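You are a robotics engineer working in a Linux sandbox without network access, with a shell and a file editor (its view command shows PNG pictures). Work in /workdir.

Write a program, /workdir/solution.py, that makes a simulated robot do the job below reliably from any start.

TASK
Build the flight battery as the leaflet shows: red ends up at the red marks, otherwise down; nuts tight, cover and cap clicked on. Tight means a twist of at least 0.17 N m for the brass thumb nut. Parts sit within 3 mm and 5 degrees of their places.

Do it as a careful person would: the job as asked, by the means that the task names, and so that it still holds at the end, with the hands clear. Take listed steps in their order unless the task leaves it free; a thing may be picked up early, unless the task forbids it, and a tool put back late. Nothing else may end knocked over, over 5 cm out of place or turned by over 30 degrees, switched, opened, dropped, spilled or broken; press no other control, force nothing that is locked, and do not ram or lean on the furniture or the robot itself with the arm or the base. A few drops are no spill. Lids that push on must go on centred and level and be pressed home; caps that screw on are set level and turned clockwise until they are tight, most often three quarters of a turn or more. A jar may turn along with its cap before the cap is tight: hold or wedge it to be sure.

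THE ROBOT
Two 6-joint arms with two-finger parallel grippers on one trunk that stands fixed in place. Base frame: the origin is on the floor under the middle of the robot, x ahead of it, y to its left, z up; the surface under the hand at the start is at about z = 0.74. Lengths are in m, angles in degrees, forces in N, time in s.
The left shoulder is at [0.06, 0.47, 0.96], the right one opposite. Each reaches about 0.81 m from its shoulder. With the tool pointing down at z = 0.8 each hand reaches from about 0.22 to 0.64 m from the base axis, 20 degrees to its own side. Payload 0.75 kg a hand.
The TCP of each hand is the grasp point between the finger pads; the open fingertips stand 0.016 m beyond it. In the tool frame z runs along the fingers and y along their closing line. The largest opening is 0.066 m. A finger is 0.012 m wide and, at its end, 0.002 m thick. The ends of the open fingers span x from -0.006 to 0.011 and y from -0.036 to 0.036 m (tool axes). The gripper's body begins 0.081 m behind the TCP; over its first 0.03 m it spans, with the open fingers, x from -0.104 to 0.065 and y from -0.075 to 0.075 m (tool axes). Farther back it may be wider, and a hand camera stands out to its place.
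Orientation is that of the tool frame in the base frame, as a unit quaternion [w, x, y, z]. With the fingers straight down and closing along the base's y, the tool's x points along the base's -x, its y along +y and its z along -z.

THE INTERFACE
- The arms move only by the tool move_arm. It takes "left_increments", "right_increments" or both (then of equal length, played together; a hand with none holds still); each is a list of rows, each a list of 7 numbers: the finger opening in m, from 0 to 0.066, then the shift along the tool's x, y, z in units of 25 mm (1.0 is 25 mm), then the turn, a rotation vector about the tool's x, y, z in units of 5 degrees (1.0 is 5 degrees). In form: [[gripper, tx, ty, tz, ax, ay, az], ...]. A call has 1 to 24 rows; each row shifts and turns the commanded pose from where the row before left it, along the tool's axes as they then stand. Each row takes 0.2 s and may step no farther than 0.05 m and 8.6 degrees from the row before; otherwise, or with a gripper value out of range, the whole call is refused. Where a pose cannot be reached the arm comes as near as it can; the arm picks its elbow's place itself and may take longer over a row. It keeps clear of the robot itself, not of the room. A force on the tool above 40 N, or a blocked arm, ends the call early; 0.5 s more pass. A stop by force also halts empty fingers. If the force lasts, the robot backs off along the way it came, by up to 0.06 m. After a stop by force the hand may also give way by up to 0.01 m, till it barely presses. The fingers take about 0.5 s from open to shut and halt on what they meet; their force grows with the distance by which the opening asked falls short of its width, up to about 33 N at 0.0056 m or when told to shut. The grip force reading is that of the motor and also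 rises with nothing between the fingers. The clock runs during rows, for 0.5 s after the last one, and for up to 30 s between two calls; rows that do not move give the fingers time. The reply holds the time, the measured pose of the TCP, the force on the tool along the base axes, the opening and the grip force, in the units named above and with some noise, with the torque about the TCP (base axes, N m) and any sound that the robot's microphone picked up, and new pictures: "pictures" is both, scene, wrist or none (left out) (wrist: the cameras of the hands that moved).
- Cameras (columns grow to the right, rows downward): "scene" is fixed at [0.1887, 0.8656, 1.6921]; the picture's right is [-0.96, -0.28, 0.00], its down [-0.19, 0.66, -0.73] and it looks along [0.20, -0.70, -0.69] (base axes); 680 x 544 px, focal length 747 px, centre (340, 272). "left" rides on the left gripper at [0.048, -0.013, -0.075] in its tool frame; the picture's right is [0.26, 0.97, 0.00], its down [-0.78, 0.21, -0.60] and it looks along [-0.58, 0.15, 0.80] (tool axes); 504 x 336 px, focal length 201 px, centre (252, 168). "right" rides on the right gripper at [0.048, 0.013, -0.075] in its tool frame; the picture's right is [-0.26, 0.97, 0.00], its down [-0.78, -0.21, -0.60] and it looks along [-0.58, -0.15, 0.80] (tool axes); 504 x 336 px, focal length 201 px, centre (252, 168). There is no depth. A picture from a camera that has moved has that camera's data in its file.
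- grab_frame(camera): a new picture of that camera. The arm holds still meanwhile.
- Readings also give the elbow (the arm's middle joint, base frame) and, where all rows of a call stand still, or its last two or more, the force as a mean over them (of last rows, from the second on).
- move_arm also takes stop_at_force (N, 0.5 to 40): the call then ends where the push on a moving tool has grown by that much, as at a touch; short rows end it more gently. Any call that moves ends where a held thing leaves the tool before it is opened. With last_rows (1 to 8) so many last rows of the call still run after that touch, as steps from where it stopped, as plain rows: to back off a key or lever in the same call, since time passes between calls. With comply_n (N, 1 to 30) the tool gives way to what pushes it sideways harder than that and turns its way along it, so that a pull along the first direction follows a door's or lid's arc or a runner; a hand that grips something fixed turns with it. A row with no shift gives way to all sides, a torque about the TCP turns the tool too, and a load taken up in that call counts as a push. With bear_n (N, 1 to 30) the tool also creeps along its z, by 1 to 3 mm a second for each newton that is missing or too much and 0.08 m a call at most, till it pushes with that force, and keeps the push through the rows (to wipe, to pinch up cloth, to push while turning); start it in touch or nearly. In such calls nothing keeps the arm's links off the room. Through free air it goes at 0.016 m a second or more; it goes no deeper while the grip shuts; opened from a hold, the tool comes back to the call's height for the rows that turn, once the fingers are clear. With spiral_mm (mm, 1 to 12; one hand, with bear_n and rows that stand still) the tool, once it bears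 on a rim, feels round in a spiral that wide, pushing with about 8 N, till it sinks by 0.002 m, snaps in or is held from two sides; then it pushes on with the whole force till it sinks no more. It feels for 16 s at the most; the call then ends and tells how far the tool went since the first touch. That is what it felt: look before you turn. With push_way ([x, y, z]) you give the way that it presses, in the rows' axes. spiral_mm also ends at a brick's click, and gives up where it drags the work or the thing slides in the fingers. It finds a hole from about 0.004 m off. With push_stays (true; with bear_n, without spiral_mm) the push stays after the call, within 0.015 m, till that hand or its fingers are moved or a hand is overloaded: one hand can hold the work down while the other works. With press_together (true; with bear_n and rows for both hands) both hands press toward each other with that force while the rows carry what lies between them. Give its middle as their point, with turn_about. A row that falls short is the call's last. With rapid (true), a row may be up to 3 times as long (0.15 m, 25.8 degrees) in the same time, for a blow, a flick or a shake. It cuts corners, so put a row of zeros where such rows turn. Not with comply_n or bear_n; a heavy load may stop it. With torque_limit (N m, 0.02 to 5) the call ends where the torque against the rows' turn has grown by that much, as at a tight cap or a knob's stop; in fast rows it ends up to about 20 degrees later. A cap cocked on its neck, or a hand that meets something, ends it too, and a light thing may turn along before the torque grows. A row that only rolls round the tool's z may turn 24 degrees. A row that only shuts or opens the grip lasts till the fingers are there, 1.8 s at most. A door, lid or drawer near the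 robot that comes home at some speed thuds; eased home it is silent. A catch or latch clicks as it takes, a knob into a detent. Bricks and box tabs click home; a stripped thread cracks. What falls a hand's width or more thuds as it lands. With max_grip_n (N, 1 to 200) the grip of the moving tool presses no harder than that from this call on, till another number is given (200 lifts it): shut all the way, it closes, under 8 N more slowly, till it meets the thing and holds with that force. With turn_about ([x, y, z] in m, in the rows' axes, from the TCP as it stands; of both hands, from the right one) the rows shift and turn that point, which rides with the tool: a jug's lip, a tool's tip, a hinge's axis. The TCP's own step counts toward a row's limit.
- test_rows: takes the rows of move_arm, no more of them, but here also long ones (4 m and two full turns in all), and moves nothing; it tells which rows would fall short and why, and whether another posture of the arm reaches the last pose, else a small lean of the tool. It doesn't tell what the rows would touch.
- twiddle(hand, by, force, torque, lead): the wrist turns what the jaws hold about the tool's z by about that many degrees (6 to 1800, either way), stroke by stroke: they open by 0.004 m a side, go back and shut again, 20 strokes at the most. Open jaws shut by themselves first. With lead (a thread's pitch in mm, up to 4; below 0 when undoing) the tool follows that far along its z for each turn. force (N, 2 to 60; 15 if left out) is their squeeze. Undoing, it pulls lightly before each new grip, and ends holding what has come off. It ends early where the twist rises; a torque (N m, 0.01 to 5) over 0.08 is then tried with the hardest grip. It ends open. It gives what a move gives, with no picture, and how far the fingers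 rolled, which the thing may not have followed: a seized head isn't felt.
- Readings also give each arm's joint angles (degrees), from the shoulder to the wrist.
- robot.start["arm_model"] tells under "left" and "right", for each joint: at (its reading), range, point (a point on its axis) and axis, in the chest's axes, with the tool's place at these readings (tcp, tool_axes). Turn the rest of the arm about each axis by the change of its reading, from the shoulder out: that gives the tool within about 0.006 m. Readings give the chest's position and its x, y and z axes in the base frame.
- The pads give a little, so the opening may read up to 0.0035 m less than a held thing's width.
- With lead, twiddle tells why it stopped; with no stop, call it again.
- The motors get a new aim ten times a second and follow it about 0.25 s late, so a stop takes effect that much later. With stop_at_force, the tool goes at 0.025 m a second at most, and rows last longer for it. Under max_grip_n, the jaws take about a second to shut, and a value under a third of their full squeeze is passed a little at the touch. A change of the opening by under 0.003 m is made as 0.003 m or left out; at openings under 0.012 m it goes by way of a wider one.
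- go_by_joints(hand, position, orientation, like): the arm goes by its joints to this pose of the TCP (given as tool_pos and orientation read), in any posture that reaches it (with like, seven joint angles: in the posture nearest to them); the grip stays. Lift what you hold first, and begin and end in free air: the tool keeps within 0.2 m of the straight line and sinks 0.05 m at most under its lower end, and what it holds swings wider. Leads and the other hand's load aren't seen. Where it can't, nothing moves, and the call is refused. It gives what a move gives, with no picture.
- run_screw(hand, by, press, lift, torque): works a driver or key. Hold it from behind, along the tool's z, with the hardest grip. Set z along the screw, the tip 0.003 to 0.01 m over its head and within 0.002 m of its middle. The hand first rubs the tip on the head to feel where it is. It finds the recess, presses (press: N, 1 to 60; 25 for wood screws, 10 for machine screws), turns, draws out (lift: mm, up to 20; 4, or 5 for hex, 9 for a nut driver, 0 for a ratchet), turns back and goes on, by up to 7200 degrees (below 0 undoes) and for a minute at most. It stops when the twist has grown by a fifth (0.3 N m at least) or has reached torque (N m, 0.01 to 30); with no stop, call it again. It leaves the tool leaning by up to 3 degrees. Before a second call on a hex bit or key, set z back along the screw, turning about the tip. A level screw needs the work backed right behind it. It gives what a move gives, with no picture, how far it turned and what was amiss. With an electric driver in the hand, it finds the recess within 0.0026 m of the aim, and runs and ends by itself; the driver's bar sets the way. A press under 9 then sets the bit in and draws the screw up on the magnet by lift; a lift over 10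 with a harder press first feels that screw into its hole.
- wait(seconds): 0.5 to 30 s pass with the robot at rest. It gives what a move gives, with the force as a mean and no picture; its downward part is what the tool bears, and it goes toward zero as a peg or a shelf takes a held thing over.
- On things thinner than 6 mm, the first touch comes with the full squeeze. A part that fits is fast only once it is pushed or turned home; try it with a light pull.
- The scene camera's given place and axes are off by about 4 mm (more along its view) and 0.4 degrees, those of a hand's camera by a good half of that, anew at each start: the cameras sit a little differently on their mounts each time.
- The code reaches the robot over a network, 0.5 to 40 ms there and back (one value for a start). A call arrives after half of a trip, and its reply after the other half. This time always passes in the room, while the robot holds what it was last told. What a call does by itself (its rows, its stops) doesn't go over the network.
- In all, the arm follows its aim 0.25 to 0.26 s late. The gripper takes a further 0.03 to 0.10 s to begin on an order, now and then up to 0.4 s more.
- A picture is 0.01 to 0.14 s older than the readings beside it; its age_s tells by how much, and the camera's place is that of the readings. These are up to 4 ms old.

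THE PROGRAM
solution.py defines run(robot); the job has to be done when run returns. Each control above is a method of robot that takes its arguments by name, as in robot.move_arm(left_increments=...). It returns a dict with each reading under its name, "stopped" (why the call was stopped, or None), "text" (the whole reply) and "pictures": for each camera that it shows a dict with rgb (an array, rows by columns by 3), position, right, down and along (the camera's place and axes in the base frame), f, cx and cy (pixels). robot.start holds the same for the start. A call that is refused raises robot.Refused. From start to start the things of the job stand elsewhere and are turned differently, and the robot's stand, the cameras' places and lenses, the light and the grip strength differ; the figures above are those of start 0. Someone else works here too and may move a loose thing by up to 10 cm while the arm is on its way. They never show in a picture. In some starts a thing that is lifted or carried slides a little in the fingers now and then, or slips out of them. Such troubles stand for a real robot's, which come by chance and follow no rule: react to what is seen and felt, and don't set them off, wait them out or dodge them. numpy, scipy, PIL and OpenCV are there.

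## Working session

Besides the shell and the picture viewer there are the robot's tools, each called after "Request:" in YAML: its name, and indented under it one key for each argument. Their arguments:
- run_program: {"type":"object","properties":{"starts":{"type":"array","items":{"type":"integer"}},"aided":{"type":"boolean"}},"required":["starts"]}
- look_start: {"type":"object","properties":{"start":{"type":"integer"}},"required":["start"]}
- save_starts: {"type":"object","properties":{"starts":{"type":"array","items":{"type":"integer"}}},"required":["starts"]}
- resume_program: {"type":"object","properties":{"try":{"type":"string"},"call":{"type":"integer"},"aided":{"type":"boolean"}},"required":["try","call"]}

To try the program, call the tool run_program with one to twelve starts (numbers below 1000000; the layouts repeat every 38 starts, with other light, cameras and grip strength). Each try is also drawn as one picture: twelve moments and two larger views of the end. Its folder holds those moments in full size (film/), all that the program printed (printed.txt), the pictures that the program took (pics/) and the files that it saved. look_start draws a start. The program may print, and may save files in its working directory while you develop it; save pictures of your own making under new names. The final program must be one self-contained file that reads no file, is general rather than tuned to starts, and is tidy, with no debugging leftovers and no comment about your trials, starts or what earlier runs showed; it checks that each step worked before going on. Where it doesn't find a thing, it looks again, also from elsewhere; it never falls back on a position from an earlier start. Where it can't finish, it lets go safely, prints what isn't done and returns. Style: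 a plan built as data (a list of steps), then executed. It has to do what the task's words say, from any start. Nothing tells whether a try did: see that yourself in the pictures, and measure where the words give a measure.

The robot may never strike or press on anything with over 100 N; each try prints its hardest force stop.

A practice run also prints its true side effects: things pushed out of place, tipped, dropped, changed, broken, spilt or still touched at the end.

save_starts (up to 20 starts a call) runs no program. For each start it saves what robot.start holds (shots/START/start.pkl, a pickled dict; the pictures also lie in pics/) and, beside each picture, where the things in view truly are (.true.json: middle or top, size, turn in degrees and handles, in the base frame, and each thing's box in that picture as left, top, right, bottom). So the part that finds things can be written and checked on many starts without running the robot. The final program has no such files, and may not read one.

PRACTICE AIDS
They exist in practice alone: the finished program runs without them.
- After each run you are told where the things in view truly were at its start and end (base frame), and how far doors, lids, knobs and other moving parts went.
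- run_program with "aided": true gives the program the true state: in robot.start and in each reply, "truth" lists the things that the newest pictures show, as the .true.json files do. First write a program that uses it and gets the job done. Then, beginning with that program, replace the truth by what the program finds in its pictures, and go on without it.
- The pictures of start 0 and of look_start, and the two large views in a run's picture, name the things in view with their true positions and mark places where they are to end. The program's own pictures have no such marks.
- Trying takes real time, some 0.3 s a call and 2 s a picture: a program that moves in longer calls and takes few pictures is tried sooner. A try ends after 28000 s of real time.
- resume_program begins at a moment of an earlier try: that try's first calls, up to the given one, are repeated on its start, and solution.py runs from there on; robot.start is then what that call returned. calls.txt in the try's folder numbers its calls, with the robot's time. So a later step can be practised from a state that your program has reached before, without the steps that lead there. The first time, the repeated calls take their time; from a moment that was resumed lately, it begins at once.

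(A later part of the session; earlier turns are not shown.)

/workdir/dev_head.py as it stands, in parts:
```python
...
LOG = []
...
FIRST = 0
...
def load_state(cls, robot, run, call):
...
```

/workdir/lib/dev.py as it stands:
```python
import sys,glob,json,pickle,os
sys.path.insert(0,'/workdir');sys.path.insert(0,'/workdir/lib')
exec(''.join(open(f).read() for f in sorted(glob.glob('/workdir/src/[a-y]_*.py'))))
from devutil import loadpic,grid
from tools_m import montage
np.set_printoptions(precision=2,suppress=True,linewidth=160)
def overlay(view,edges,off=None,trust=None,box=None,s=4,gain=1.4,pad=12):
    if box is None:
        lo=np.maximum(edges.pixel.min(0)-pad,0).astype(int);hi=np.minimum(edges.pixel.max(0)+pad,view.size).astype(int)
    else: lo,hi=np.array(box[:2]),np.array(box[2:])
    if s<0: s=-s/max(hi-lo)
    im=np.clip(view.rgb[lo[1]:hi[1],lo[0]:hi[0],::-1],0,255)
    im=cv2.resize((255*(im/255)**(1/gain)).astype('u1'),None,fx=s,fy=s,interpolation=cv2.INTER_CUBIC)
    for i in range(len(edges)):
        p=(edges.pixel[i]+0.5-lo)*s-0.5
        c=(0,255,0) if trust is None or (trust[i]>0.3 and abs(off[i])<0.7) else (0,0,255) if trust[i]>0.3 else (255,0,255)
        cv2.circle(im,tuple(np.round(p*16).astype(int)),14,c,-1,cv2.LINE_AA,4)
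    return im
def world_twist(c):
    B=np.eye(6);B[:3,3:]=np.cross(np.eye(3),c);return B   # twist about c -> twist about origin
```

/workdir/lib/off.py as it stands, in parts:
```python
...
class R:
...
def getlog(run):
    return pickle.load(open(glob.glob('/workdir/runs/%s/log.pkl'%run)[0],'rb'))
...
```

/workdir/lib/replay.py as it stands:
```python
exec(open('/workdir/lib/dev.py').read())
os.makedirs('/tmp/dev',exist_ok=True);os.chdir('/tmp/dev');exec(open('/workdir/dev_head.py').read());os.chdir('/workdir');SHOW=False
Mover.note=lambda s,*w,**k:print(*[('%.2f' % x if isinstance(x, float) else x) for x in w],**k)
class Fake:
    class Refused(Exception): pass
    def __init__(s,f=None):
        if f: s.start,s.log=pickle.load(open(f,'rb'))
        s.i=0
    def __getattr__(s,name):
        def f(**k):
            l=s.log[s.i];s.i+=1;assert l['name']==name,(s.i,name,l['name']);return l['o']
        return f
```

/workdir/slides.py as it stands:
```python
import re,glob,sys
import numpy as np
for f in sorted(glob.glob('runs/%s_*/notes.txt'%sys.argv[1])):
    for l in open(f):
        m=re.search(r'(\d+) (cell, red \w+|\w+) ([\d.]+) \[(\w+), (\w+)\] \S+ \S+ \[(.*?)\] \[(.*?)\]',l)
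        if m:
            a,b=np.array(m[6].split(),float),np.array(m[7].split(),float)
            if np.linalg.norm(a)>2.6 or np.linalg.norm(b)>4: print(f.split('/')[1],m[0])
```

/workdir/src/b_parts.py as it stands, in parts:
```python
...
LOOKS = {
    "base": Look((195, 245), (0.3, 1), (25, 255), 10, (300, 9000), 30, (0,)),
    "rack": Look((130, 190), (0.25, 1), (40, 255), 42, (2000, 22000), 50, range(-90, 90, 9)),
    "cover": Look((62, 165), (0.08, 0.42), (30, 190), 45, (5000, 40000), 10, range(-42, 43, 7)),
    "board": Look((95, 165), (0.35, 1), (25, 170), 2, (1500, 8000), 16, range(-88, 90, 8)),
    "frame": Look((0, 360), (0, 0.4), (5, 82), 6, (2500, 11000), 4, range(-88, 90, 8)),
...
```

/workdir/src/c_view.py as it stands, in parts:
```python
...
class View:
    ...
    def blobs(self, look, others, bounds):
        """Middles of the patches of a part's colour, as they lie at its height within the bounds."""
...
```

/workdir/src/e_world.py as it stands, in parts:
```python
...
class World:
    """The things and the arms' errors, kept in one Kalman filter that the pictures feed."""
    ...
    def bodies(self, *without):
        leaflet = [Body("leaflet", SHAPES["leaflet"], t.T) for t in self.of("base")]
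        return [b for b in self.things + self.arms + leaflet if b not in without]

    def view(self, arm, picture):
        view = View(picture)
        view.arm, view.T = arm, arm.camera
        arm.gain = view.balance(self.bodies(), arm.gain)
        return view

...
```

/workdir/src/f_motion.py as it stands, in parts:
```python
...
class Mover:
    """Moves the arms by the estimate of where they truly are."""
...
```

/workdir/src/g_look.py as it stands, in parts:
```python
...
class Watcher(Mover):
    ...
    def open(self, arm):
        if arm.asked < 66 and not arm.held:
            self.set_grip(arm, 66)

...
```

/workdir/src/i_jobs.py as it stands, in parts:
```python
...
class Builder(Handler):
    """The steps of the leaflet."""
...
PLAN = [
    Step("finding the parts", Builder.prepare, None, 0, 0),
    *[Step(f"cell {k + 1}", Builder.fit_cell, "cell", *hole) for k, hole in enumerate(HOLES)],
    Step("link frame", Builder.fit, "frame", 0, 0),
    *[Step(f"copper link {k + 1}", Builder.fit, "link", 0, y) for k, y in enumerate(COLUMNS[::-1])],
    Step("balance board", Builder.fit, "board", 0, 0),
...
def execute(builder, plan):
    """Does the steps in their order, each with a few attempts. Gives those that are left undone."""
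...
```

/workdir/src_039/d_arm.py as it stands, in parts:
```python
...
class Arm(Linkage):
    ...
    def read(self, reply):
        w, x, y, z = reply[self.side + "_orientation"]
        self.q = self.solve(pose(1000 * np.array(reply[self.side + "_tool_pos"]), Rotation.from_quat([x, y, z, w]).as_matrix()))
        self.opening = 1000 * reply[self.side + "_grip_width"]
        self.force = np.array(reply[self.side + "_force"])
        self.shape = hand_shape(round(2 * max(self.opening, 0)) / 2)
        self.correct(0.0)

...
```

Request:
run_program:
  starts: [3,4,5,6,7,8,9,10,11,12,13,14]
  aided: true

```text
start 3: the program ran to its end; ended at 2085 s after 1146 calls; force stops 0; side effects: none; picture: runs/040_start3/film.png
truly, at the start (base frame, m): round cell middle [0.39, 0.272, 0.781], turned 102.0 degrees; round cell middle [0.439, 0.282, 0.781], turned 102.0 degrees; round cell middle [0.4, 0.223, 0.781], turned 102.0 degrees; round cell middle [0.449, 0.233, 0.781], turned 102.0 degrees; round cell middle [0.411, 0.174, 0.781], turned 102.0 degrees; round cell middle [0.46, 0.184, 0.781], turned 102.0 degrees; round cell middle [0.421, 0.125, 0.781], turned 102.0 degrees; round cell middle [0.47, 0.135, 0.781], turned 102.0 degrees; link frame middle [0.603, 0.268, 0.748], turned -104.0 degrees; copper link middle [0.36, -0.084, 0.746], turned -98.0 degrees; copper link middle [0.383, -0.145, 0.746], turned -103.0 degrees; copper link middle [0.485, -0.185, 0.746], turned -74.0 degrees; copper link middle [0.486, -0.312, 0.746], turned -112.0 degrees; balance board middle [0.571, -0.257, 0.756], turned -88.0 degrees; brass thumb nut middle [0.421, -0.295, 0.747], turned -75.0 degrees; brass thumb nut middle [0.542, -0.415,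 0.747], turned -119.0 degrees
truly, at the end (base frame, m): battery cover middle [0.575, -0.031, 0.822], turned -90.0 degrees; connector cap middle [0.576, -0.031, 0.87], turned -40.0 degrees; cell holder middle [0.43, 0.203, 0.751], turned -78.0 degrees; thumb nut middle [0.47, -0.478, 0.749], turned -90.0 degrees; thumb nut middle [0.528, -0.478, 0.749], turned -90.0 degrees; thumb nut middle [0.47, -0.535, 0.749], turned -90.0 degrees; thumb nut middle [0.528, -0.535, 0.749], turned -90.0 degrees; stub aerial middle [0.59, -0.475, 0.761], turned -90.0 degrees; nose camera middle [0.586, -0.535, 0.752], turned -90.0 degrees; motor arm middle [0.47, -0.642, 0.754], turned -90.0 degrees; small battery middle [0.655, -0.505, 0.753], turned -90.0 degrees; battery base middle [0.575, -0.031, 0.799], turned -90.0 degrees; scrap tray middle [0.655, 0.525, 0.754], turned -90.0 degrees; motor arm middle [0.528, -0.642, 0.754], turned -90.0 degrees
finding the parts: the cells are not found
finding the parts: the cells are not found
running the right nut down: the fingers missed the nut
cover: no free way for the right hand
1146 94

start 4: the program ran to its end; ended at 751 s after 315 calls; force stops 0; side effects: none; picture: runs/040_start4/film.png
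truly, at the start (base frame, m): round cell middle [0.424, 0.241, 0.781], turned 61.0 degrees; round cell middle [0.468, 0.217, 0.781], turned 61.0 degrees; round cell middle [0.4, 0.197, 0.781], turned 61.0 degrees; round cell middle [0.444, 0.173, 0.781], turned 61.0 degrees; round cell middle [0.376, 0.153, 0.781], turned 61.0 degrees; round cell middle [0.42, 0.13, 0.781], turned 61.0 degrees; round cell middle [0.352, 0.11, 0.781], turned 61.0 degrees; round cell middle [0.396, 0.086, 0.781], turned 61.0 degrees; link frame middle [0.635, 0.26, 0.748], turned -91.0 degrees; copper link middle [0.425, -0.078, 0.746], turned -95.0 degrees; copper link middle [0.384, -0.121, 0.746], turned -61.0 degrees; copper link middle [0.455, -0.222, 0.746], turned -103.0 degrees; copper link middle [0.381, -0.33, 0.746], turned -59.0 degrees; balance board middle [0.548, -0.242, 0.756], turned -91.0 degrees; brass thumb nut middle [0.467, -0.383, 0.747], turned -100.0 degrees; brass thumb nut middle [0.616, -0.375, 0.747], turned -90.0 degrees
truly, at the end (base frame, m): round cell middle [0.424, 0.241, 0.781], turned 61.0 degrees; round cell middle [0.468, 0.217, 0.781], turned 61.0 degrees; round cell middle [0.4, 0.197, 0.781], turned 61.0 degrees; round cell middle [0.444, 0.173, 0.781], turned 61.0 degrees; round cell middle [0.376, 0.153, 0.781], turned 61.0 degrees; round cell middle [0.42, 0.13, 0.781], turned 61.0 degrees; round cell middle [0.396, 0.086, 0.781], turned 61.0 degrees; copper link middle [0.425, -0.078, 0.746], turned -95.0 degrees; copper link middle [0.384, -0.121, 0.746], turned -61.0 degrees; copper link middle [0.455, -0.222, 0.746], turned -103.0 degrees; copper link middle [0.381, -0.33, 0.746], turned -59.0 degrees; balance board middle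 [0.548, -0.242, 0.756], turned -91.0 degrees; brass thumb nut middle [0.467, -0.383, 0.747], turned -100.0 degrees; brass thumb nut middle [0.616, -0.375, 0.747], turned -90.0 degrees; battery cover middle [0.649, -0.242, 0.78], turned -98.0 degrees; connector cap middle [0.695, -0.385, 0.747], turned -108.0 degrees
finding the parts: the cells are not found
finding the parts: the cells are not found
finding the parts: the cells are not found
finding the parts: the cells are not found
NOT DONE from finding the parts
315 57

start 5: the program ran to its end; ended at 693 s after 290 calls; force stops 0; side effects: none; picture: runs/040_start5/film.png
truly, at the start (base frame, m): round cell middle [0.514, 0.331, 0.781], turned 73.0 degrees; round cell middle [0.562, 0.317, 0.781], turned 73.0 degrees; round cell middle [0.499, 0.283, 0.781], turned 73.0 degrees; round cell middle [0.547, 0.269, 0.781], turned 73.0 degrees; round cell middle [0.485, 0.236, 0.781], turned 73.0 degrees; round cell middle [0.533, 0.221, 0.781], turned 73.0 degrees; round cell middle [0.471, 0.188, 0.781], turned 73.0 degrees; round cell middle [0.519, 0.173, 0.781], turned 73.0 degrees; link frame middle [0.665, 0.218, 0.748], turned -90.0 degrees; copper link middle [0.432, -0.147, 0.746], turned -69.0 degrees; copper link middle [0.445, -0.233, 0.746], turned -93.0 degrees; copper link middle [0.382, -0.285, 0.746], turned -115.0 degrees; copper link middle [0.352, -0.226, 0.746], turned -88.0 degrees; balance board middle [0.552, -0.264, 0.756], turned -93.0 degrees; brass thumb nut middle [0.429, -0.375, 0.747], turned -96.0 degrees; battery cover middle [0.656, -0.241, 0.78], turned -95.0 degrees
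truly, at the end (base frame, m): round cell middle [0.514, 0.331, 0.781], turned 73.0 degrees; round cell middle [0.562, 0.317, 0.781], turned 73.0 degrees; round cell middle [0.499, 0.283, 0.781], turned 73.0 degrees; round cell middle [0.547, 0.269, 0.781], turned 73.0 degrees; round cell middle [0.485, 0.236, 0.781], turned 73.0 degrees; round cell middle [0.533, 0.221, 0.781], turned 73.0 degrees; round cell middle [0.471, 0.188, 0.781], turned 73.0 degrees; round cell middle [0.519, 0.173, 0.781], turned 73.0 degrees; link frame middle [0.665, 0.218, 0.748], turned -90.0 degrees; copper link middle [0.432, -0.147, 0.746], turned -69.0 degrees; copper link middle [0.445, -0.233, 0.746], turned -93.0 degrees; copper link middle [0.382, -0.285, 0.746], turned -115.0 degrees; copper link middle [0.352, -0.226, 0.746], turned -88.0 degrees; balance board middle [0.552, -0.264, 0.756], turned -93.0 degrees; brass thumb nut middle [0.429, -0.375, 0.747], turned -96.0 degrees; brass thumb nut middle [0.493, -0.382, 0.747], turned -108.0 degrees
finding the parts: the cells are not found
finding the parts: the cells are not found
finding the parts: the cells are not found
finding the parts: the cells are not found
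NOT DONE from finding the parts
290 55

start 6: the program ran to its end; ended at 1865 s after 1015 calls; force stops 0; side effects: none; picture: runs/040_start6/film.png
truly, at the start (base frame, m): round cell middle [0.35, 0.175, 0.781], turned 122.0 degrees; round cell middle [0.392, 0.201, 0.781], turned 122.0 degrees; round cell middle [0.376, 0.132, 0.781], turned 122.0 degrees; round cell middle [0.419, 0.159, 0.781], turned 122.0 degrees; round cell middle [0.403, 0.09, 0.781], turned 122.0 degrees; round cell middle [0.445, 0.116, 0.781], turned 122.0 degrees; round cell middle [0.429, 0.048, 0.781], turned 122.0 degrees; round cell middle [0.471, 0.074, 0.781], turned 122.0 degrees; link frame middle [0.634, 0.201, 0.748], turned -89.0 degrees; copper link middle [0.434, -0.082, 0.746], turned -67.0 degrees; copper link middle [0.374, -0.129, 0.746], turned -93.0 degrees; copper link middle [0.435, -0.292, 0.746], turned -99.0 degrees; copper link middle [0.445, -0.348, 0.746], turned -92.0 degrees; balance board middle [0.549, -0.242, 0.756], turned -86.0 degrees; brass thumb nut middle [0.462, -0.396, 0.747], turned -74.0 degrees; brass thumb nut middle [0.542, -0.372, 0.747], turned -89.0 degrees
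truly, at the end (base frame, m): battery cover middle [0.575, -0.031, 0.822], turned -90.0 degrees; connector cap middle [0.575, -0.03, 0.87], turned -95.0 degrees; thumb nut middle [0.47, -0.478, 0.749], turned -90.0 degrees; cell holder middle [0.411, 0.124, 0.751], turned -58.0 degrees; thumb nut middle [0.528, -0.478, 0.749], turned -90.0 degrees; thumb nut middle [0.47, -0.535, 0.749], turned -90.0 degrees; thumb nut middle [0.528, -0.535, 0.749], turned -90.0 degrees; stub aerial middle [0.59, -0.475, 0.761], turned -90.0 degrees; nose camera middle [0.586, -0.535, 0.752], turned -90.0 degrees; motor arm middle [0.47, -0.642, 0.754], turned -90.0 degrees; small battery middle [0.655, -0.505, 0.753], turned -90.0 degrees; battery base middle [0.575, -0.031, 0.799], turned -90.0 degrees; scrap tray middle [0.655, 0.525, 0.754], turned -90.0 degrees
finding the parts: the cells are not found
link frame: the fingers missed the frame
cover: no free way for the right hand
1015 82

start 7: the program ran to its end; ended at 688 s after 289 calls; force stops 0; side effects: none; picture: runs/040_start7/film.png
truly, at the start (base frame, m): round cell middle [0.354, 0.152, 0.781], turned 106.0 degrees; round cell middle [0.403, 0.165, 0.781], turned 106.0 degrees; round cell middle [0.368, 0.103, 0.781], turned 106.0 degrees; round cell middle [0.416, 0.117, 0.781], turned 106.0 degrees; round cell middle [0.381, 0.055, 0.781], turned 106.0 degrees; round cell middle [0.429, 0.069, 0.781], turned 106.0 degrees; round cell middle [0.395, 0.007, 0.781], turned 106.0 degrees; round cell middle [0.443, 0.02, 0.781], turned 106.0 degrees; link frame middle [0.639, 0.175, 0.748], turned -100.0 degrees; copper link middle [0.424, -0.154, 0.746], turned -119.0 degrees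; copper link middle [0.372, -0.206, 0.746], turned -78.0 degrees; copper link middle [0.426, -0.282, 0.746], turned -99.0 degrees; copper link middle [0.431, -0.334, 0.746], turned -96.0 degrees; balance board middle [0.548, -0.242, 0.756], turned -87.0 degrees; brass thumb nut middle [0.509, -0.406, 0.747], turned -96.0 degrees; brass thumb nut middle [0.584, -0.38, 0.747], turned -106.0 degrees
truly, at the end (base frame, m): round cell middle [0.416, 0.117, 0.781], turned 106.0 degrees; round cell middle [0.429, 0.069, 0.781], turned 106.0 degrees; round cell middle [0.395, 0.007, 0.781], turned 106.0 degrees; round cell middle [0.443, 0.02, 0.781], turned 106.0 degrees; link frame middle [0.639, 0.175, 0.748], turned -100.0 degrees; copper link middle [0.424, -0.154, 0.746], turned -119.0 degrees; copper link middle [0.372, -0.206, 0.746], turned -78.0 degrees; copper link middle [0.426, -0.282, 0.746], turned -99.0 degrees; copper link middle [0.431, -0.334, 0.746], turned -96.0 degrees; balance board middle [0.548, -0.242, 0.756], turned -87.0 degrees; brass thumb nut middle [0.509, -0.406, 0.747], turned -96.0 degrees; battery cover middle [0.637, -0.258, 0.78], turned -91.0 degrees; battery base middle [0.575, -0.03, 0.799], turned -90.0 degrees; cell holder middle [0.399, 0.086, 0.751], turned -74.0 degrees; battery leaflet middle [0.81, -0.086, 0.873], turned -88.0 degrees; scrap tray middle [0.655, 0.525, 0.754], turned -90.0 degrees
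finding the parts: the cells are not found
finding the parts: the cells are not found
finding the parts: the cells are not found
finding the parts: the cells are not found
NOT DONE from finding the parts
289 58

start 8: the program ran to its end; ended at 170 s after 68 calls; force stops 0; side effects: none; picture: runs/040_start8/film.png
truly, at the start (base frame, m): round cell middle [0.432, 0.163, 0.781], turned 58.0 degrees; round cell middle [0.475, 0.136, 0.781], turned 58.0 degrees; round cell middle [0.405, 0.121, 0.781], turned 58.0 degrees; round cell middle [0.448, 0.094, 0.781], turned 58.0 degrees; round cell middle [0.379, 0.079, 0.781], turned 58.0 degrees; round cell middle [0.421, 0.052, 0.781], turned 58.0 degrees; round cell middle [0.352, 0.036, 0.781], turned 58.0 degrees; round cell middle [0.394, 0.01, 0.781], turned 58.0 degrees; link frame middle [0.587, 0.201, 0.748], turned -74.0 degrees; copper link middle [0.401, -0.062, 0.746], turned -81.0 degrees; copper link middle [0.458, -0.178, 0.746], turned -113.0 degrees; copper link middle [0.361, -0.181, 0.746], turned -81.0 degrees; copper link middle [0.404, -0.234, 0.746], turned -114.0 degrees; balance board middle [0.548, -0.249, 0.756], turned -87.0 degrees; brass thumb nut middle [0.449, -0.375, 0.747], turned -99.0 degrees; brass thumb nut middle [0.615, -0.409, 0.747], turned -72.0 degrees
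truly, at the end (base frame, m): round cell middle [0.432, 0.163, 0.781], turned 58.0 degrees; round cell middle [0.475, 0.136, 0.781], turned 58.0 degrees; round cell middle [0.405, 0.121, 0.781], turned 58.0 degrees; round cell middle [0.448, 0.094, 0.781], turned 58.0 degrees; round cell middle [0.379, 0.079, 0.781], turned 58.0 degrees; round cell middle [0.421, 0.052, 0.781], turned 58.0 degrees; round cell middle [0.352, 0.036, 0.781], turned 58.0 degrees; round cell middle [0.394, 0.01, 0.781], turned 58.0 degrees; link frame middle [0.587, 0.201, 0.748], turned -74.0 degrees; copper link middle [0.401, -0.062, 0.746], turned -81.0 degrees; copper link middle [0.458, -0.178, 0.746], turned -113.0 degrees; copper link middle [0.361, -0.181, 0.746], turned -81.0 degrees; copper link middle [0.404, -0.234, 0.746], turned -114.0 degrees; balance board middle [0.548, -0.249, 0.756], turned -87.0 degrees; brass thumb nut middle [0.449, -0.375, 0.747], turned -99.0 degrees; brass thumb nut middle [0.615, -0.409, 0.747], turned -72.0 degrees
finding the parts: no place to look from
finding the parts: no place to look from
finding the parts: no place to look from
finding the parts: no place to look from
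NOT DONE from finding the parts
68 18

start 9: the program ran to its end; ended at 1821 s after 1027 calls; force stops 0; side effects: none; picture: runs/040_start9/film.png
truly, at the start (base frame, m): round cell middle [0.325, 0.232, 0.781], turned 125.0 degrees; round cell middle [0.366, 0.261, 0.781], turned 125.0 degrees; round cell middle [0.353, 0.191, 0.781], turned 125.0 degrees; round cell middle [0.394, 0.22, 0.781], turned 125.0 degrees; round cell middle [0.382, 0.15, 0.781], turned 125.0 degrees; round cell middle [0.423, 0.179, 0.781], turned 125.0 degrees; round cell middle [0.41, 0.109, 0.781], turned 125.0 degrees; round cell middle [0.451, 0.137, 0.781], turned 125.0 degrees; link frame middle [0.602, 0.197, 0.748], turned -99.0 degrees; copper link middle [0.45, -0.168, 0.746], turned -108.0 degrees; copper link middle [0.422, -0.246, 0.746], turned -95.0 degrees; copper link middle [0.39, -0.199, 0.746], turned -102.0 degrees; copper link middle [0.404, -0.323, 0.746], turned -120.0 degrees; balance board middle [0.545, -0.229, 0.756], turned -95.0 degrees; brass thumb nut middle [0.547, -0.342, 0.747], turned -102.0 degrees; brass thumb nut middle [0.628, -0.398, 0.747], turned -104.0 degrees
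truly, at the end (base frame, m): battery cover middle [0.575, -0.03, 0.822], turned -90.0 degrees; connector cap middle [0.575, -0.03, 0.869], turned 61.0 degrees; cell holder middle [0.388, 0.185, 0.751], turned -55.0 degrees; thumb nut middle [0.47, -0.478, 0.749], turned -90.0 degrees; thumb nut middle [0.528, -0.478, 0.749], turned -90.0 degrees; thumb nut middle [0.47, -0.535, 0.749], turned -90.0 degrees; thumb nut middle [0.528, -0.535, 0.749], turned -90.0 degrees; stub aerial middle [0.59, -0.475, 0.761], turned -90.0 degrees; nose camera middle [0.586, -0.535, 0.752], turned -90.0 degrees; motor arm middle [0.47, -0.642, 0.754], turned -90.0 degrees; small battery middle [0.655, -0.505, 0.753], turned -90.0 degrees; battery base middle [0.575, -0.03, 0.799], turned -90.0 degrees; scrap tray middle [0.655, 0.525, 0.754], turned -90.0 degrees
cell 5: no free way for the left hand
balance board: the board is not where it was
1027 69

start 10: the program ran to its end; ended at 1763 s after 966 calls; force stops 0; side effects: none; picture: runs/040_start10/film.png
truly, at the start (base frame, m): round cell middle [0.481, 0.322, 0.781], turned 70.0 degrees; round cell middle [0.528, 0.305, 0.781], turned 70.0 degrees; round cell middle [0.465, 0.275, 0.781], turned 70.0 degrees; round cell middle [0.512, 0.258, 0.781], turned 70.0 degrees; round cell middle [0.448, 0.228, 0.781], turned 70.0 degrees; round cell middle [0.495, 0.211, 0.781], turned 70.0 degrees; round cell middle [0.431, 0.181, 0.781], turned 70.0 degrees; round cell middle [0.478, 0.164, 0.781], turned 70.0 degrees; link frame middle [0.603, 0.179, 0.748], turned -91.0 degrees; copper link middle [0.469, -0.084, 0.746], turned -128.0 degrees; copper link middle [0.375, -0.17, 0.746],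 turned -116.0 degrees; copper link middle [0.468, -0.181, 0.746], turned -98.0 degrees; copper link middle [0.362, -0.246, 0.746], turned -116.0 degrees; balance board middle [0.545, -0.265, 0.756], turned -86.0 degrees; brass thumb nut middle [0.56, -0.419, 0.747], turned -82.0 degrees; brass thumb nut middle [0.622, -0.389, 0.747], turned -111.0 degrees
truly, at the end (base frame, m): balance board middle [0.575, -0.031, 0.854], turned -90.0 degrees; battery cover middle [0.574, -0.03, 0.822], turned -89.0 degrees; connector cap middle [0.746, -0.295, 0.747], turned -62.0 degrees; battery base middle [0.574, -0.03, 0.799], turned -90.0 degrees; battery leaflet middle [0.816, -0.024, 0.873], turned -92.0 degrees; cell holder middle [0.48, 0.243, 0.751], turned -110.0 degrees; scrap tray middle [0.655, 0.525, 0.754], turned -90.0 degrees
finding the parts: the cells are not found
finding the parts: the cells are not found
cap: no grip suits the cap
cap: no grip suits the cap
cap: no grip suits the cap
cap: no grip suits the cap
NOT DONE from cap
966 84

start 11: the program ran to its end; ended at 713 s after 295 calls; force stops 0; side effects: none; picture: runs/040_start11/film.png
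truly, at the start (base frame, m): round cell middle [0.394, 0.271, 0.781], turned 88.0 degrees; round cell middle [0.444, 0.269, 0.781], turned 88.0 degrees; round cell middle [0.392, 0.221, 0.781], turned 88.0 degrees; round cell middle [0.442, 0.219, 0.781], turned 88.0 degrees; round cell middle [0.39, 0.171, 0.781], turned 88.0 degrees; round cell middle [0.44, 0.169, 0.781], turned 88.0 degrees; round cell middle [0.389, 0.121, 0.781], turned 88.0 degrees; round cell middle [0.439, 0.119, 0.781], turned 88.0 degrees; link frame middle [0.591, 0.26, 0.748], turned -121.0 degrees; copper link middle [0.433, -0.123, 0.746], turned -124.0 degrees; copper link middle [0.457, -0.229, 0.746], turned -56.0 degrees; copper link middle [0.367, -0.247, 0.746], turned -107.0 degrees; copper link middle [0.41, -0.294, 0.746], turned -79.0 degrees; balance board middle [0.566, -0.264, 0.756], turned -90.0 degrees; brass thumb nut middle [0.427, -0.34, 0.747], turned -87.0 degrees; brass thumb nut middle [0.735, -0.342, 0.747], turned -102.0 degrees
truly, at the end (base frame, m): round cell middle [0.394, 0.271, 0.781], turned 88.0 degrees; round cell middle [0.444, 0.269, 0.781], turned 88.0 degrees; round cell middle [0.392, 0.221, 0.781], turned 88.0 degrees; round cell middle [0.442, 0.219, 0.781], turned 88.0 degrees; round cell middle [0.39, 0.171, 0.781], turned 88.0 degrees; round cell middle [0.44, 0.169, 0.781], turned 88.0 degrees; round cell middle [0.389, 0.121, 0.781], turned 88.0 degrees; round cell middle [0.439, 0.119, 0.781], turned 88.0 degrees; link frame middle [0.591, 0.26, 0.748], turned -121.0 degrees; copper link middle [0.457, -0.229, 0.746], turned -56.0 degrees; copper link middle [0.367, -0.247, 0.746], turned -107.0 degrees; copper link middle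 [0.41, -0.294, 0.746], turned -79.0 degrees; balance board middle [0.566, -0.264, 0.756], turned -90.0 degrees; brass thumb nut middle [0.427, -0.34, 0.747], turned -87.0 degrees; brass thumb nut middle [0.735, -0.342, 0.747], turned -102.0 degrees; battery cover middle [0.641, -0.242, 0.78], turned -86.0 degrees
finding the parts: the cells are not found
finding the parts: the cells are not found
finding the parts: the cells are not found
finding the parts: the cells are not found
NOT DONE from finding the parts
295 58

start 12: the program ran to its end; ended at 1663 s after 940 calls; force stops 0; side effects: none; picture: runs/040_start12/film.png
truly, at the start (base frame, m): round cell middle [0.339, 0.239, 0.781], turned 129.0 degrees; round cell middle [0.378, 0.27, 0.781], turned 129.0 degrees; round cell middle [0.37, 0.2, 0.781], turned 129.0 degrees; round cell middle [0.409, 0.231, 0.781], turned 129.0 degrees; round cell middle [0.402, 0.161, 0.781], turned 129.0 degrees; round cell middle [0.441, 0.192, 0.781], turned 129.0 degrees; round cell middle [0.433, 0.122, 0.781], turned 129.0 degrees; round cell middle [0.472, 0.153, 0.781], turned 129.0 degrees; link frame middle [0.657, 0.223, 0.748], turned -75.0 degrees; copper link middle [0.445, -0.176, 0.746], turned -90.0 degrees; copper link middle [0.381, -0.172, 0.746], turned -74.0 degrees; copper link middle [0.413, -0.238, 0.746], turned -124.0 degrees; copper link middle [0.452, -0.367, 0.746], turned -55.0 degrees; balance board middle [0.542, -0.246, 0.756], turned -90.0 degrees; brass thumb nut middle [0.574, -0.397, 0.747], turned -89.0 degrees; brass thumb nut middle [0.631, -0.391, 0.747], turned -97.0 degrees
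truly, at the end (base frame, m): balance board middle [0.575, -0.03, 0.854], turned -90.0 degrees; battery cover middle [0.574, -0.03, 0.822], turned -90.0 degrees; connector cap middle [0.724, -0.307, 0.747], turned -124.0 degrees; battery base middle [0.574, -0.03, 0.799], turned -90.0 degrees; battery leaflet middle [0.816, -0.012, 0.873], turned -90.0 degrees; cell holder middle [0.405, 0.196, 0.751], turned -51.0 degrees; scrap tray middle [0.655, 0.525, 0.754], turned -90.0 degrees
cap: no grip suits the cap
cap: no grip suits the cap
cap: no grip suits the cap
cap: no grip suits the cap
NOT DONE from cap
940 67

start 13: the program ran to its end; ended at 1623 s after 908 calls; force stops 0; side effects: none; picture: runs/040_start13/film.png
truly, at the start (base frame, m): round cell middle [0.445, 0.246, 0.781], turned 86.0 degrees; round cell middle [0.494, 0.242, 0.781], turned 86.0 degrees; round cell middle [0.441, 0.196, 0.781], turned 86.0 degrees; round cell middle [0.491, 0.193, 0.781], turned 86.0 degrees; round cell middle [0.437, 0.147, 0.781], turned 86.0 degrees; round cell middle [0.487, 0.143, 0.781], turned 86.0 degrees; round cell middle [0.433, 0.097, 0.781], turned 86.0 degrees; round cell middle [0.483, 0.093, 0.781], turned 86.0 degrees; link frame middle [0.599, 0.272, 0.748], turned -56.0 degrees; copper link middle [0.428, -0.125, 0.746], turned -75.0 degrees; copper link middle [0.365, -0.153, 0.746], turned -85.0 degrees; copper link middle [0.387, -0.219, 0.746], turned -58.0 degrees; copper link middle [0.48, -0.331, 0.746], turned -103.0 degrees; balance board middle [0.569, -0.264, 0.756], turned -94.0 degrees; brass thumb nut middle [0.676, -0.311, 0.747], turned -60.0 degrees; brass thumb nut middle [0.492, -0.402,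 0.747], turned -120.0 degrees
truly, at the end (base frame, m): battery cover middle [0.575, -0.03, 0.822], turned -90.0 degrees; connector cap middle [0.575, -0.03, 0.87], turned -11.0 degrees; thumb nut middle [0.47, -0.478, 0.749], turned -90.0 degrees; cell holder middle [0.464, 0.17, 0.751], turned -94.0 degrees; thumb nut middle [0.528, -0.478, 0.749], turned -90.0 degrees; thumb nut middle [0.47, -0.535, 0.749], turned -90.0 degrees; thumb nut middle [0.528, -0.535, 0.749], turned -90.0 degrees; stub aerial middle [0.59, -0.475, 0.761], turned -90.0 degrees; nose camera middle [0.587, -0.535, 0.752], turned -90.0 degrees; motor arm middle [0.47, -0.641, 0.754], turned -90.0 degrees; small battery middle [0.655, -0.505, 0.753], turned -90.0 degrees; scrap tray middle [0.655, 0.525, 0.754], turned -90.0 degrees; battery base middle [0.575, -0.03, 0.799], turned -90.0 degrees
908 57

start 14: the program ran to its end; ended at 721 s after 299 calls; force stops 0; side effects: none; picture: runs/040_start14/film.png
truly, at the start (base frame, m): round cell middle [0.357, 0.187, 0.781], turned 100.0 degrees; round cell middle [0.407, 0.195, 0.781], turned 100.0 degrees; round cell middle [0.366, 0.138, 0.781], turned 100.0 degrees; round cell middle [0.415, 0.146, 0.781], turned 100.0 degrees; round cell middle [0.374, 0.088, 0.781], turned 100.0 degrees; round cell middle [0.423, 0.097, 0.781], turned 100.0 degrees; round cell middle [0.382, 0.039, 0.781], turned 100.0 degrees; round cell middle [0.431, 0.047, 0.781], turned 100.0 degrees; link frame middle [0.533, 0.193, 0.748], turned -69.0 degrees; copper link middle [0.395, -0.059, 0.746], turned -108.0 degrees; copper link middle [0.404, -0.174, 0.746], turned -73.0 degrees; copper link middle [0.448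, -0.219, 0.746], turned -76.0 degrees; copper link middle [0.474, -0.344, 0.746], turned -78.0 degrees; balance board middle [0.56, -0.245, 0.756], turned -90.0 degrees; brass thumb nut middle [0.508, -0.411, 0.747], turned -92.0 degrees; brass thumb nut middle [0.562, -0.406, 0.747], turned -97.0 degrees
truly, at the end (base frame, m): round cell middle [0.415, 0.146, 0.781], turned 100.0 degrees; round cell middle [0.423, 0.097, 0.781], turned 100.0 degrees; round cell middle [0.431, 0.047, 0.781], turned 100.0 degrees; link frame middle [0.533, 0.193, 0.748], turned -69.0 degrees; copper link middle [0.395, -0.059, 0.746], turned -108.0 degrees; copper link middle [0.404, -0.174, 0.746], turned -73.0 degrees; copper link middle [0.448, -0.219, 0.746], turned -76.0 degrees; copper link middle [0.474, -0.344, 0.746], turned -78.0 degrees; balance board middle [0.56, -0.245, 0.756], turned -90.0 degrees; brass thumb nut middle [0.508, -0.411, 0.747], turned -92.0 degrees; brass thumb nut middle [0.562, -0.406, 0.747], turned -97.0 degrees; battery cover middle [0.636, -0.236, 0.78], turned -97.0 degrees; connector cap middle [0.73, -0.305, 0.747], turned -62.0 degrees; battery base middle [0.575, -0.03, 0.799], turned -90.0 degrees; cell holder middle [0.394, 0.117, 0.751], turned -80.0 degrees; battery leaflet middle [0.81, -0.041, 0.873], turned -91.0 degrees
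finding the parts: the cells are not found
finding the parts: the cells are not found
finding the parts: the cells are not found
finding the parts: the cells are not found
NOT DONE from finding the parts
299 55
```

```bash
cd /workdir; cat lib/off.py; head -40 runs/040_start4/notes.txt | cut -c1-200; ls runs/040_start4 | head -30
```

```text
exec(open('/workdir/lib/replay.py').read())
class R:
    start=None
    class Refused(Exception): pass
def state(run,call): return load_state(Builder,R(),run,call)
def getlog(run):
    return pickle.load(open(glob.glob('/workdir/runs/%s/log.pkl'%run)[0],'rb'))
class Feed:
    """Replays a log's readings, whatever is asked."""
    class Refused(Exception): pass
    def __init__(s,start): s.start=start
def fresh(run):
    start,L=getlog(run); B=Builder(Feed(start))
    for arm in B.arms:
        arm.view=B.world.view(arm,start['pictures'][arm.side]); B.world.sight(arm.view,arm)
    return B,L
def feed(B,l):
    if l['name']=='grab_frame':
        arm=getattr(B,l['args']['camera']); arm.view=B.world.view(arm,l['o']['pictures'][arm.side]); return arm.view
    for arm in B.arms:
        before=arm.T; arm.read(l['o']); tw=twist_between(before,arm.T); B.world.drift(arm,0.5+norm(tw[:3])+150*norm(tw[3:]))
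def truth(o):
    t=o.get('truth') or []
    if isinstance(t,dict): t=[x for v in t.values() for x in (v['things'] if isinstance(v,dict) else v)]
    return t
11 look left [435. 180. 900.] 131 ['rack', 'cover', 'board', 'frame', 'link', 'nut', 'cap']
14 look right [ 570. -300.  900.] 128 ['rack', 'board', 'frame', 'link', 'nut']
16 look right [ 390. -180.  900.] 125 ['rack', 'frame', 'link', 'nut']
18 look left [570. 240. 900.] 133 ['rack', 'link', 'nut']
20 look left [345. 120. 900.] 119 ['rack', 'link', 'nut']
23 look right [ 480. -300.  900.] 124 ['rack', 'link']
25 look right [390. -60. 900.] 113 ['rack']
28 look left [525. 240. 900.] 128 ['rack']
31 look right [ 615. -360.  900.] 83 ['rack']
33 look right [ 345. -180.  900.] 118 ['rack']
35 look left [615. 300. 900.] 88 ['rack']
37 look right [ 570. -120.  900.] 79 ['rack']
42 look left [345. 180. 900.] 124 ['rack']
44 look left [570. 120. 900.] 108 ['rack']
48 look right [ 435. -360.  900.] 94 ['rack']
51 look left [390.   0. 900.] 115 ['rack']
55 look right [ 660. -360.  900.] 74 ['rack']
57 look left [615. 300. 900.] 82 ['rack']
59 look left [435. 240. 900.] 118 ['rack']
61 look right [ 345. -240.  900.] 115 ['rack']
64 look right [615. -60. 900.] 43 ['rack']
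66 look right [435. -60. 900.] 114 ['rack']
70 look left [660. 240. 900.] 64 ['rack']
73 look right [ 480. -300.  900.] 106 ['rack']
76 look left [570. 120. 900.] 86 ['rack']
80 look right [ 660. -360.  900.] 53 ['rack']
82 mark 12.50 -37.50 [178.38  63.12  48.1 ]
82 mark -12.50 -37.50 [64.15 63.21 59.26]
82 mark 12.50 -12.50 [63.65 61.74 55.42]
82 mark -12.50 -12.50 [185.78  63.38  48.08]
82 mark 12.50 12.50 [182.88  68.58  52.35]
82 mark -12.50 12.50 [81.7  80.92 76.82]
82 mark 12.50 37.50 [73.46 71.51 64.89]
82 mark -12.50 37.50 [204.62  78.02  59.32]
82 TROUBLE finding the parts the cells are not found
86 look left [390. 180. 900.] 131 ['rack']
88 look right [ 390. -240.  900.] 127 ['rack']
90 look left [570. 240. 900.] 125 ['rack']
93 look left [435.  60. 900.] 115 ['rack']
97 look right [ 525. -300.  900.] 118 ['rack']
calls.txt
film
film.png
log.pkl
notes.txt
pics
printed.txt
solution.py
state_315.pkl
```

```bash
cd /workdir && cat lib/replay.py; cat >> lib/off.py <<'E'
class End(BaseException): pass
class Tape:
    """Replays a log call by call; ends at a given call or where the program asks for something else."""
    class Refused(Exception): pass
    def __init__(s,run,upto=None): s.start,s.L=getlog(run); s.k=0; s.upto=upto or len(s.L)
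    def __getattr__(s,name):
        def f(**k):
            if s.k>=s.upto: raise End('end at %d'%s.k)
            l=s.L[s.k]
            if l['name']!=name or (name=='grab_frame' and l['args']!=k): raise End('diverged at %d: %s for %s'%(s.k,name,l['name']))
            s.k+=1; LOG.append(None); return l['o']
        return f
def tape(run,upto=None,resume=None,plan=None):
    global FIRST
    LOG.clear(); FIRST=0
    r=Tape(run,upto)
    if resume:
        B=load_state(Builder,R(),run,resume); B.robot=r; r.k=resume
        for a in B.arms: a.read([l for l in r.L[:resume] if l['name']!='grab_frame'][-1]['o'])
    else: B=Builder(r)
    Builder.mark=lambda *a:None
    try: execute(B,plan or PLAN)
    except End as e: print(e)
    return B
E
cat > t.py <<'E'
exec(open('/workdir/lib/off.py').read())
import sys
_spot=World.spot
def spot(self,view,kind,bounds,shape=None):
    if kind=='rack':
        look,others=LOOKS[kind],self.bodies()
        bl=view.blobs(look,others,bounds); view.last=None
        r=list(_spot(self,view,kind,bounds,shape))
        print(len(LOG),view.arm.side,view.eye,np.array(bl).round(),view.last,len(r))
        return r
    return _spot(self,view,kind,bounds,shape)
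World.spot=spot
Mover.note=lambda *a,**k:None
tape(sys.argv[1],60)
E
python3 t.py 040_start4
```

```text
exec(open('/workdir/lib/dev.py').read())
os.makedirs('/tmp/dev',exist_ok=True);os.chdir('/tmp/dev');exec(open('/workdir/dev_head.py').read());os.chdir('/workdir');SHOW=False
Mover.note=lambda s,*w,**k:print(*[('%.2f' % x if isinstance(x, float) else x) for x in w],**k)
class Fake:
    class Refused(Exception): pass
    def __init__(s,f=None):
        if f: s.start,s.log=pickle.load(open(f,'rb'))
        s.i=0
    def __getattr__(s,name):
        def f(**k):
            l=s.log[s.i];s.i+=1;assert l['name']==name,(s.i,name,l['name']);return l['o']
        return f
5 right [ 431.47 -105.34  977.43] [[426. 137.]] None 0
9 left [426.1   62.74 978.64] [] None 0
11 left [387.24 197.33 973.75] [[568. 364.]] (np.float64(0.015099519560741249), np.float64(0.8322147651006712), np.float64(0.35436893203883496)) 0
14 right [ 548.03 -343.08  974.99] [] None 0
16 right [ 341.71 -173.44  976.5 ] [] None 0
18 left [552.33 284.65 970.2 ] [[422. 189.]] None 0
20 left [295.63 121.76 974.29] [[485. 357.]
 [421. 163.]] (np.float64(0.8459986550100874), np.float64(0.8657718120805369), np.float64(0.48125)) 0
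23 right [ 452.36 -262.76  975.32] [] None 0
25 right [328.6  -57.59 969.16] [[440. 153.]] None 0
28 left [492.18 203.25 970.96] [[635. 365.]] (np.float64(0.050497866287339974), np.float64(0.9395973154362416), np.float64(0.5328185328185329)) 0
31 right [ 592.76 -315.9   976.24] [] None 0
33 right [ 298.83 -177.62  977.55] [] None 0
35 left [572.7  278.01 969.87] [[657. 371.]] (np.float64(0.044291952588895823), np.float64(0.8523489932885906), np.float64(0.36597938144329895)) 0
37 right [ 516.67 -103.74  966.99] [] None 0
42 left [296.82 178.99 973.47] [[421. 164.]] (np.float64(0.7648247978436657), np.float64(0.87248322147651), np.float64(0.4647887323943662)) 0
44 left [515.3  101.53 962.76] [[748. 354.]] (np.float64(0.08811475409836066), np.float64(0.5033557046979866), np.float64(0.6050955414012739)) 0
48 right [ 409.37 -319.49  974.42] [] None 0
51 left [351.25  29.73 972.33] [] None 0
55 right [ 616.69 -321.52  968.53] [] None 0
57 left [568.57 265.14 961.81] [[648. 370.]] (np.float64(0.05434173669467787), np.float64(0.912751677852349), np.float64(0.5497382198952879)) 0
59 left [400.31 206.23 973.34] [[622. 365.]] (np.float64(0.07578558225508318), np.float64(1.0), np.float64(0.4086687306501548)) 0
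end at 60
```

```bash
cd /workdir && cat lib/pics.py; python3 lib/pics.py 040_start4 0 3 1 5 9 11 18 20 42
```

```text
import sys
exec(open('/workdir/lib/dev.py').read())
run, first, cols, scale = sys.argv[1], int(sys.argv[2]), int(sys.argv[3]), float(sys.argv[4])
start, L = pickle.load(open(glob.glob('/workdir/runs/%s*/log.pkl' % (run if '_' in run else run + '_start'))[0], 'rb'))
ims = []
for n in sys.argv[5:]:
    n, *box = n.split(':')
    o = L[int(n) - first - 1]['o']
    for k, p in o['pictures'].items():
        im = np.array(p['rgb'])[..., ::-1]
        im = (255 * (im / 255) ** .75).astype('u1')
        if k != 'scene': im = im[::-1, ::-1]
        if box: x0, y0, x1, y1 = map(int, box[0].split(',')); im = im[y0:y1, x0:x1]
        im = cv2.resize(im, None, fx=scale, fy=scale, interpolation=cv2.INTER_CUBIC)
        cv2.putText(im, n + k, (4, 14), 0, .5, (0, 255, 255)); ims.append(im)
montage(ims, cols, '/workdir/v/m.png')
```

View /workdir/v/m.png

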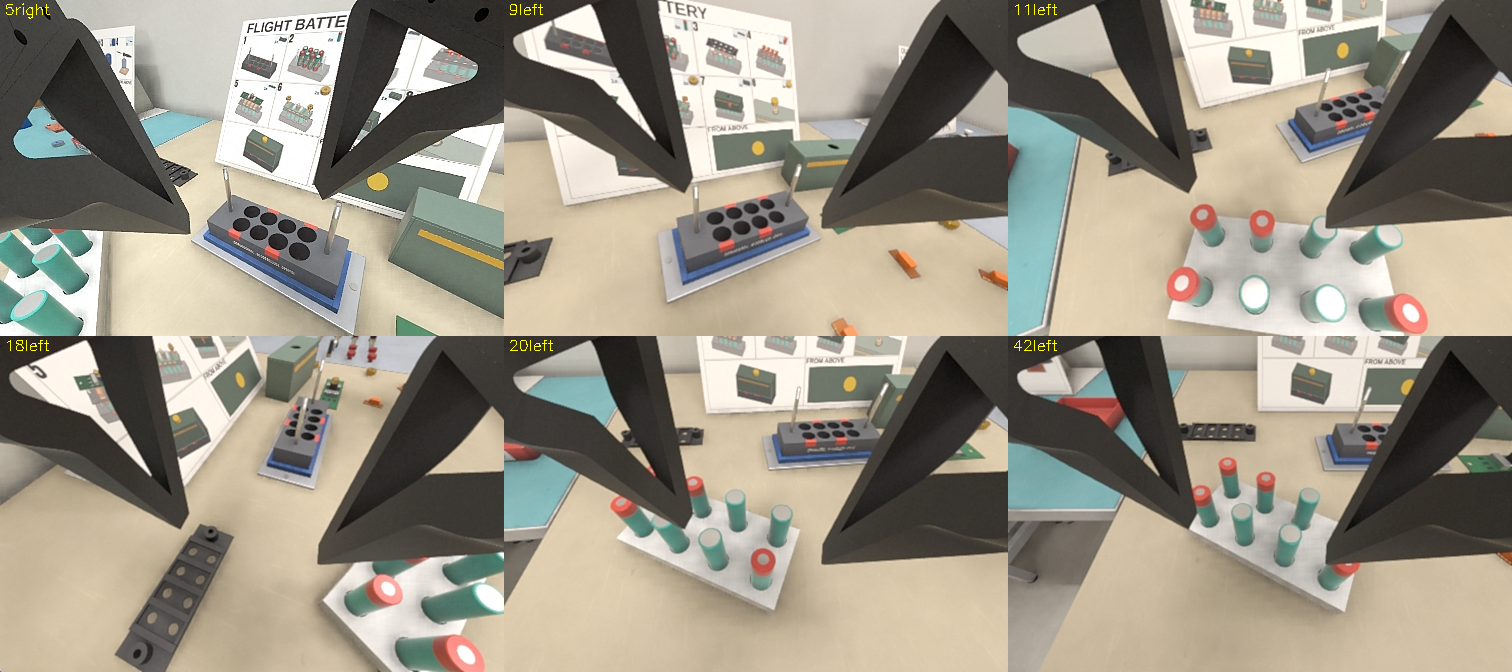

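```bash
cd /workdir && python3 check.py 040; python3 slides.py 040; grep -h -B6 -A3 TROUBLE runs/040_start3/notes.txt | cut -c1-220 | tail -24; python3 - <<'E'
import json,glob
import numpy as np
for s in range(20):
    seen={}
    for f in glob.glob('shots/%d/pics/*.true.json'%s):
        d=json.load(open(f)); d=d if isinstance(d,list) else d.get('things',d)
        for t in d: seen.setdefault(t['name'],t)
    for n in ('battery leaflet','connector cap','battery cover'):
        t=seen.get(n)
        if t: print(s,n,t['centre'],t.get('size') if s<2 else '',t.get('yaw'),t.get('tilt'),end=' | ')
    print()
E
```

```text
040_start3 16 parts
040_start4 0 cells
040_start5 0 cells
040_start6 7 cells
040_start7 0 cells
040_start8 0 cells
040_start9 16 parts
040_start10 16 parts
040_start11 0 cells
040_start12 16 parts
040_start13 15 parts
040_start14 0 cells
040_start10 258 cell, red up 1.00 [True, True] 0.83 0.97 [-1.45  0.39  3.53] [-0.32 -2.3   0.3 ]
040_start10 382 cell, red up 1.00 [True, True] 0.89 0.91 [-3.48  0.43  3.07] [-0.53 -4.34  0.11]
040_start10 586 board 1.00 [True, True] 0.73 0.75 [2.37 0.05 3.84] [ 1.08 -0.34  1.51]
040_start12 877 cover 1.00 [True, None] 0.79 None [-0.22  4.58 -0.16] [-3.31 -0.1  -0.  ]
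040_start12 900 cover 1.00 [True, True] 0.74 0.98 [ 3.33  0.12 -1.23] [-0.11  2.89 -0.1 ]
040_start13 141 cell, red up 1.00 [True, True] 0.91 0.93 [1.04 0.76 2.69] [-0.51 -0.65  0.48]
040_start13 153 cell, red up 1.00 [True, True] 0.91 0.93 [-3.87  0.57  3.25] [-0.4  -4.65  0.25]
040_start13 276 cell, red up 1.00 [True, True] 0.89 1.00 [-4.03  0.87  4.07] [-0.84 -4.9   0.34]
040_start13 841 cover 1.00 [True, True] 0.71 0.97 [6.23 0.56 0.43] [-0.31  4.1  -0.37]
040_start3 267 cell, red down 1.00 [True, True] 0.90 0.86 [-4.44 -0.12  4.57] [-0.37 -6.19 -0.29]
040_start3 338 cell, red up 1.00 [True, True] 0.91 0.89 [-2.67 -1.04  2.31] [ 0.81 -3.05 -0.5 ]
040_start3 578 link 1.00 [True, None] 0.77 None [-2.44  0.87  1.5 ] [-2.21 -4.69  1.45]
040_start9 147 cell, red down 1.00 [True, True] 0.91 0.94 [-4.28  1.78  4.94] [-1.36 -5.97  0.88]
040_start9 932 cover 1.00 [True, None] 0.82 None [-0.29  7.67 -2.37] [-5.92 -0.03 -0.13]
153 look right [ 435. -240.  900.] 133 ['rack']
155 look left [615. 300. 900.] 111 ['rack']
--
733 gauge True 0.84 [  0.47 -62.8   98.21] [ 0.14  0.38 91.01]
733 settle 0 12.05 733 [ 0.48  1.95 12.05  0.53 -0.25 -0.09]
734 settle 1 2.43 734 [ 2.75  0.72  2.43  0.29 -0.54 -0.57]
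735 settle 2 -3.97 735 [-1.16 -0.72 -3.97 -0.14  0.44 -0.02]
736 settle 3 6.48 736 [ 0.81  0.5   6.48  0.19 -0.28  0.3 ]
737 settle 4 -5.20 737 [-0.88 -0.88 -5.2  -0.22  0.44 -0.28]
738 TROUBLE running the right nut down the fingers missed the nut
738 stroke 25 92 -20
741 gauge True 0.97 [  0.93 -62.69  98.04] [ 0.64  0.36 91.03]
743 gauge True 0.92 [  0.58 -62.41  97.8 ] [ 0.57  0.35 91.05]
--
1051 dipped [ -2.76   1.3  -16.28]
1052 settle 0 2.17 1052 [ 0.52 -0.31  2.17  0.1  -0.09  0.09]
1053 settle 1 1.65 1053 [ 0.83 -0.25  1.65  0.12 -0.12 -0.34]
1054 at grip True 0.91 [-0.76  0.06 -1.92 -0.    0.    0.01]
1055 shut 57.40 [ 0.15  0.35 -1.86 -0.    0.   -0.  ]
1056 STATE lifted
1056 TROUBLE cover no free way for the right hand
1059 lower [ 3.55 -0.82  1.69] [-0.3  -0.6   0.05]
1060 lower [ 1.77 -0.21  2.22] [-0.1  -0.67  0.29]
1062 choose cover 0.77

1 battery cover [0.632, -0.241, 0.78] [0.162, 0.058, 0.079] -91.0 0 | 



5 battery cover [0.656, -0.241, 0.78]  -95.0 0 | 
```

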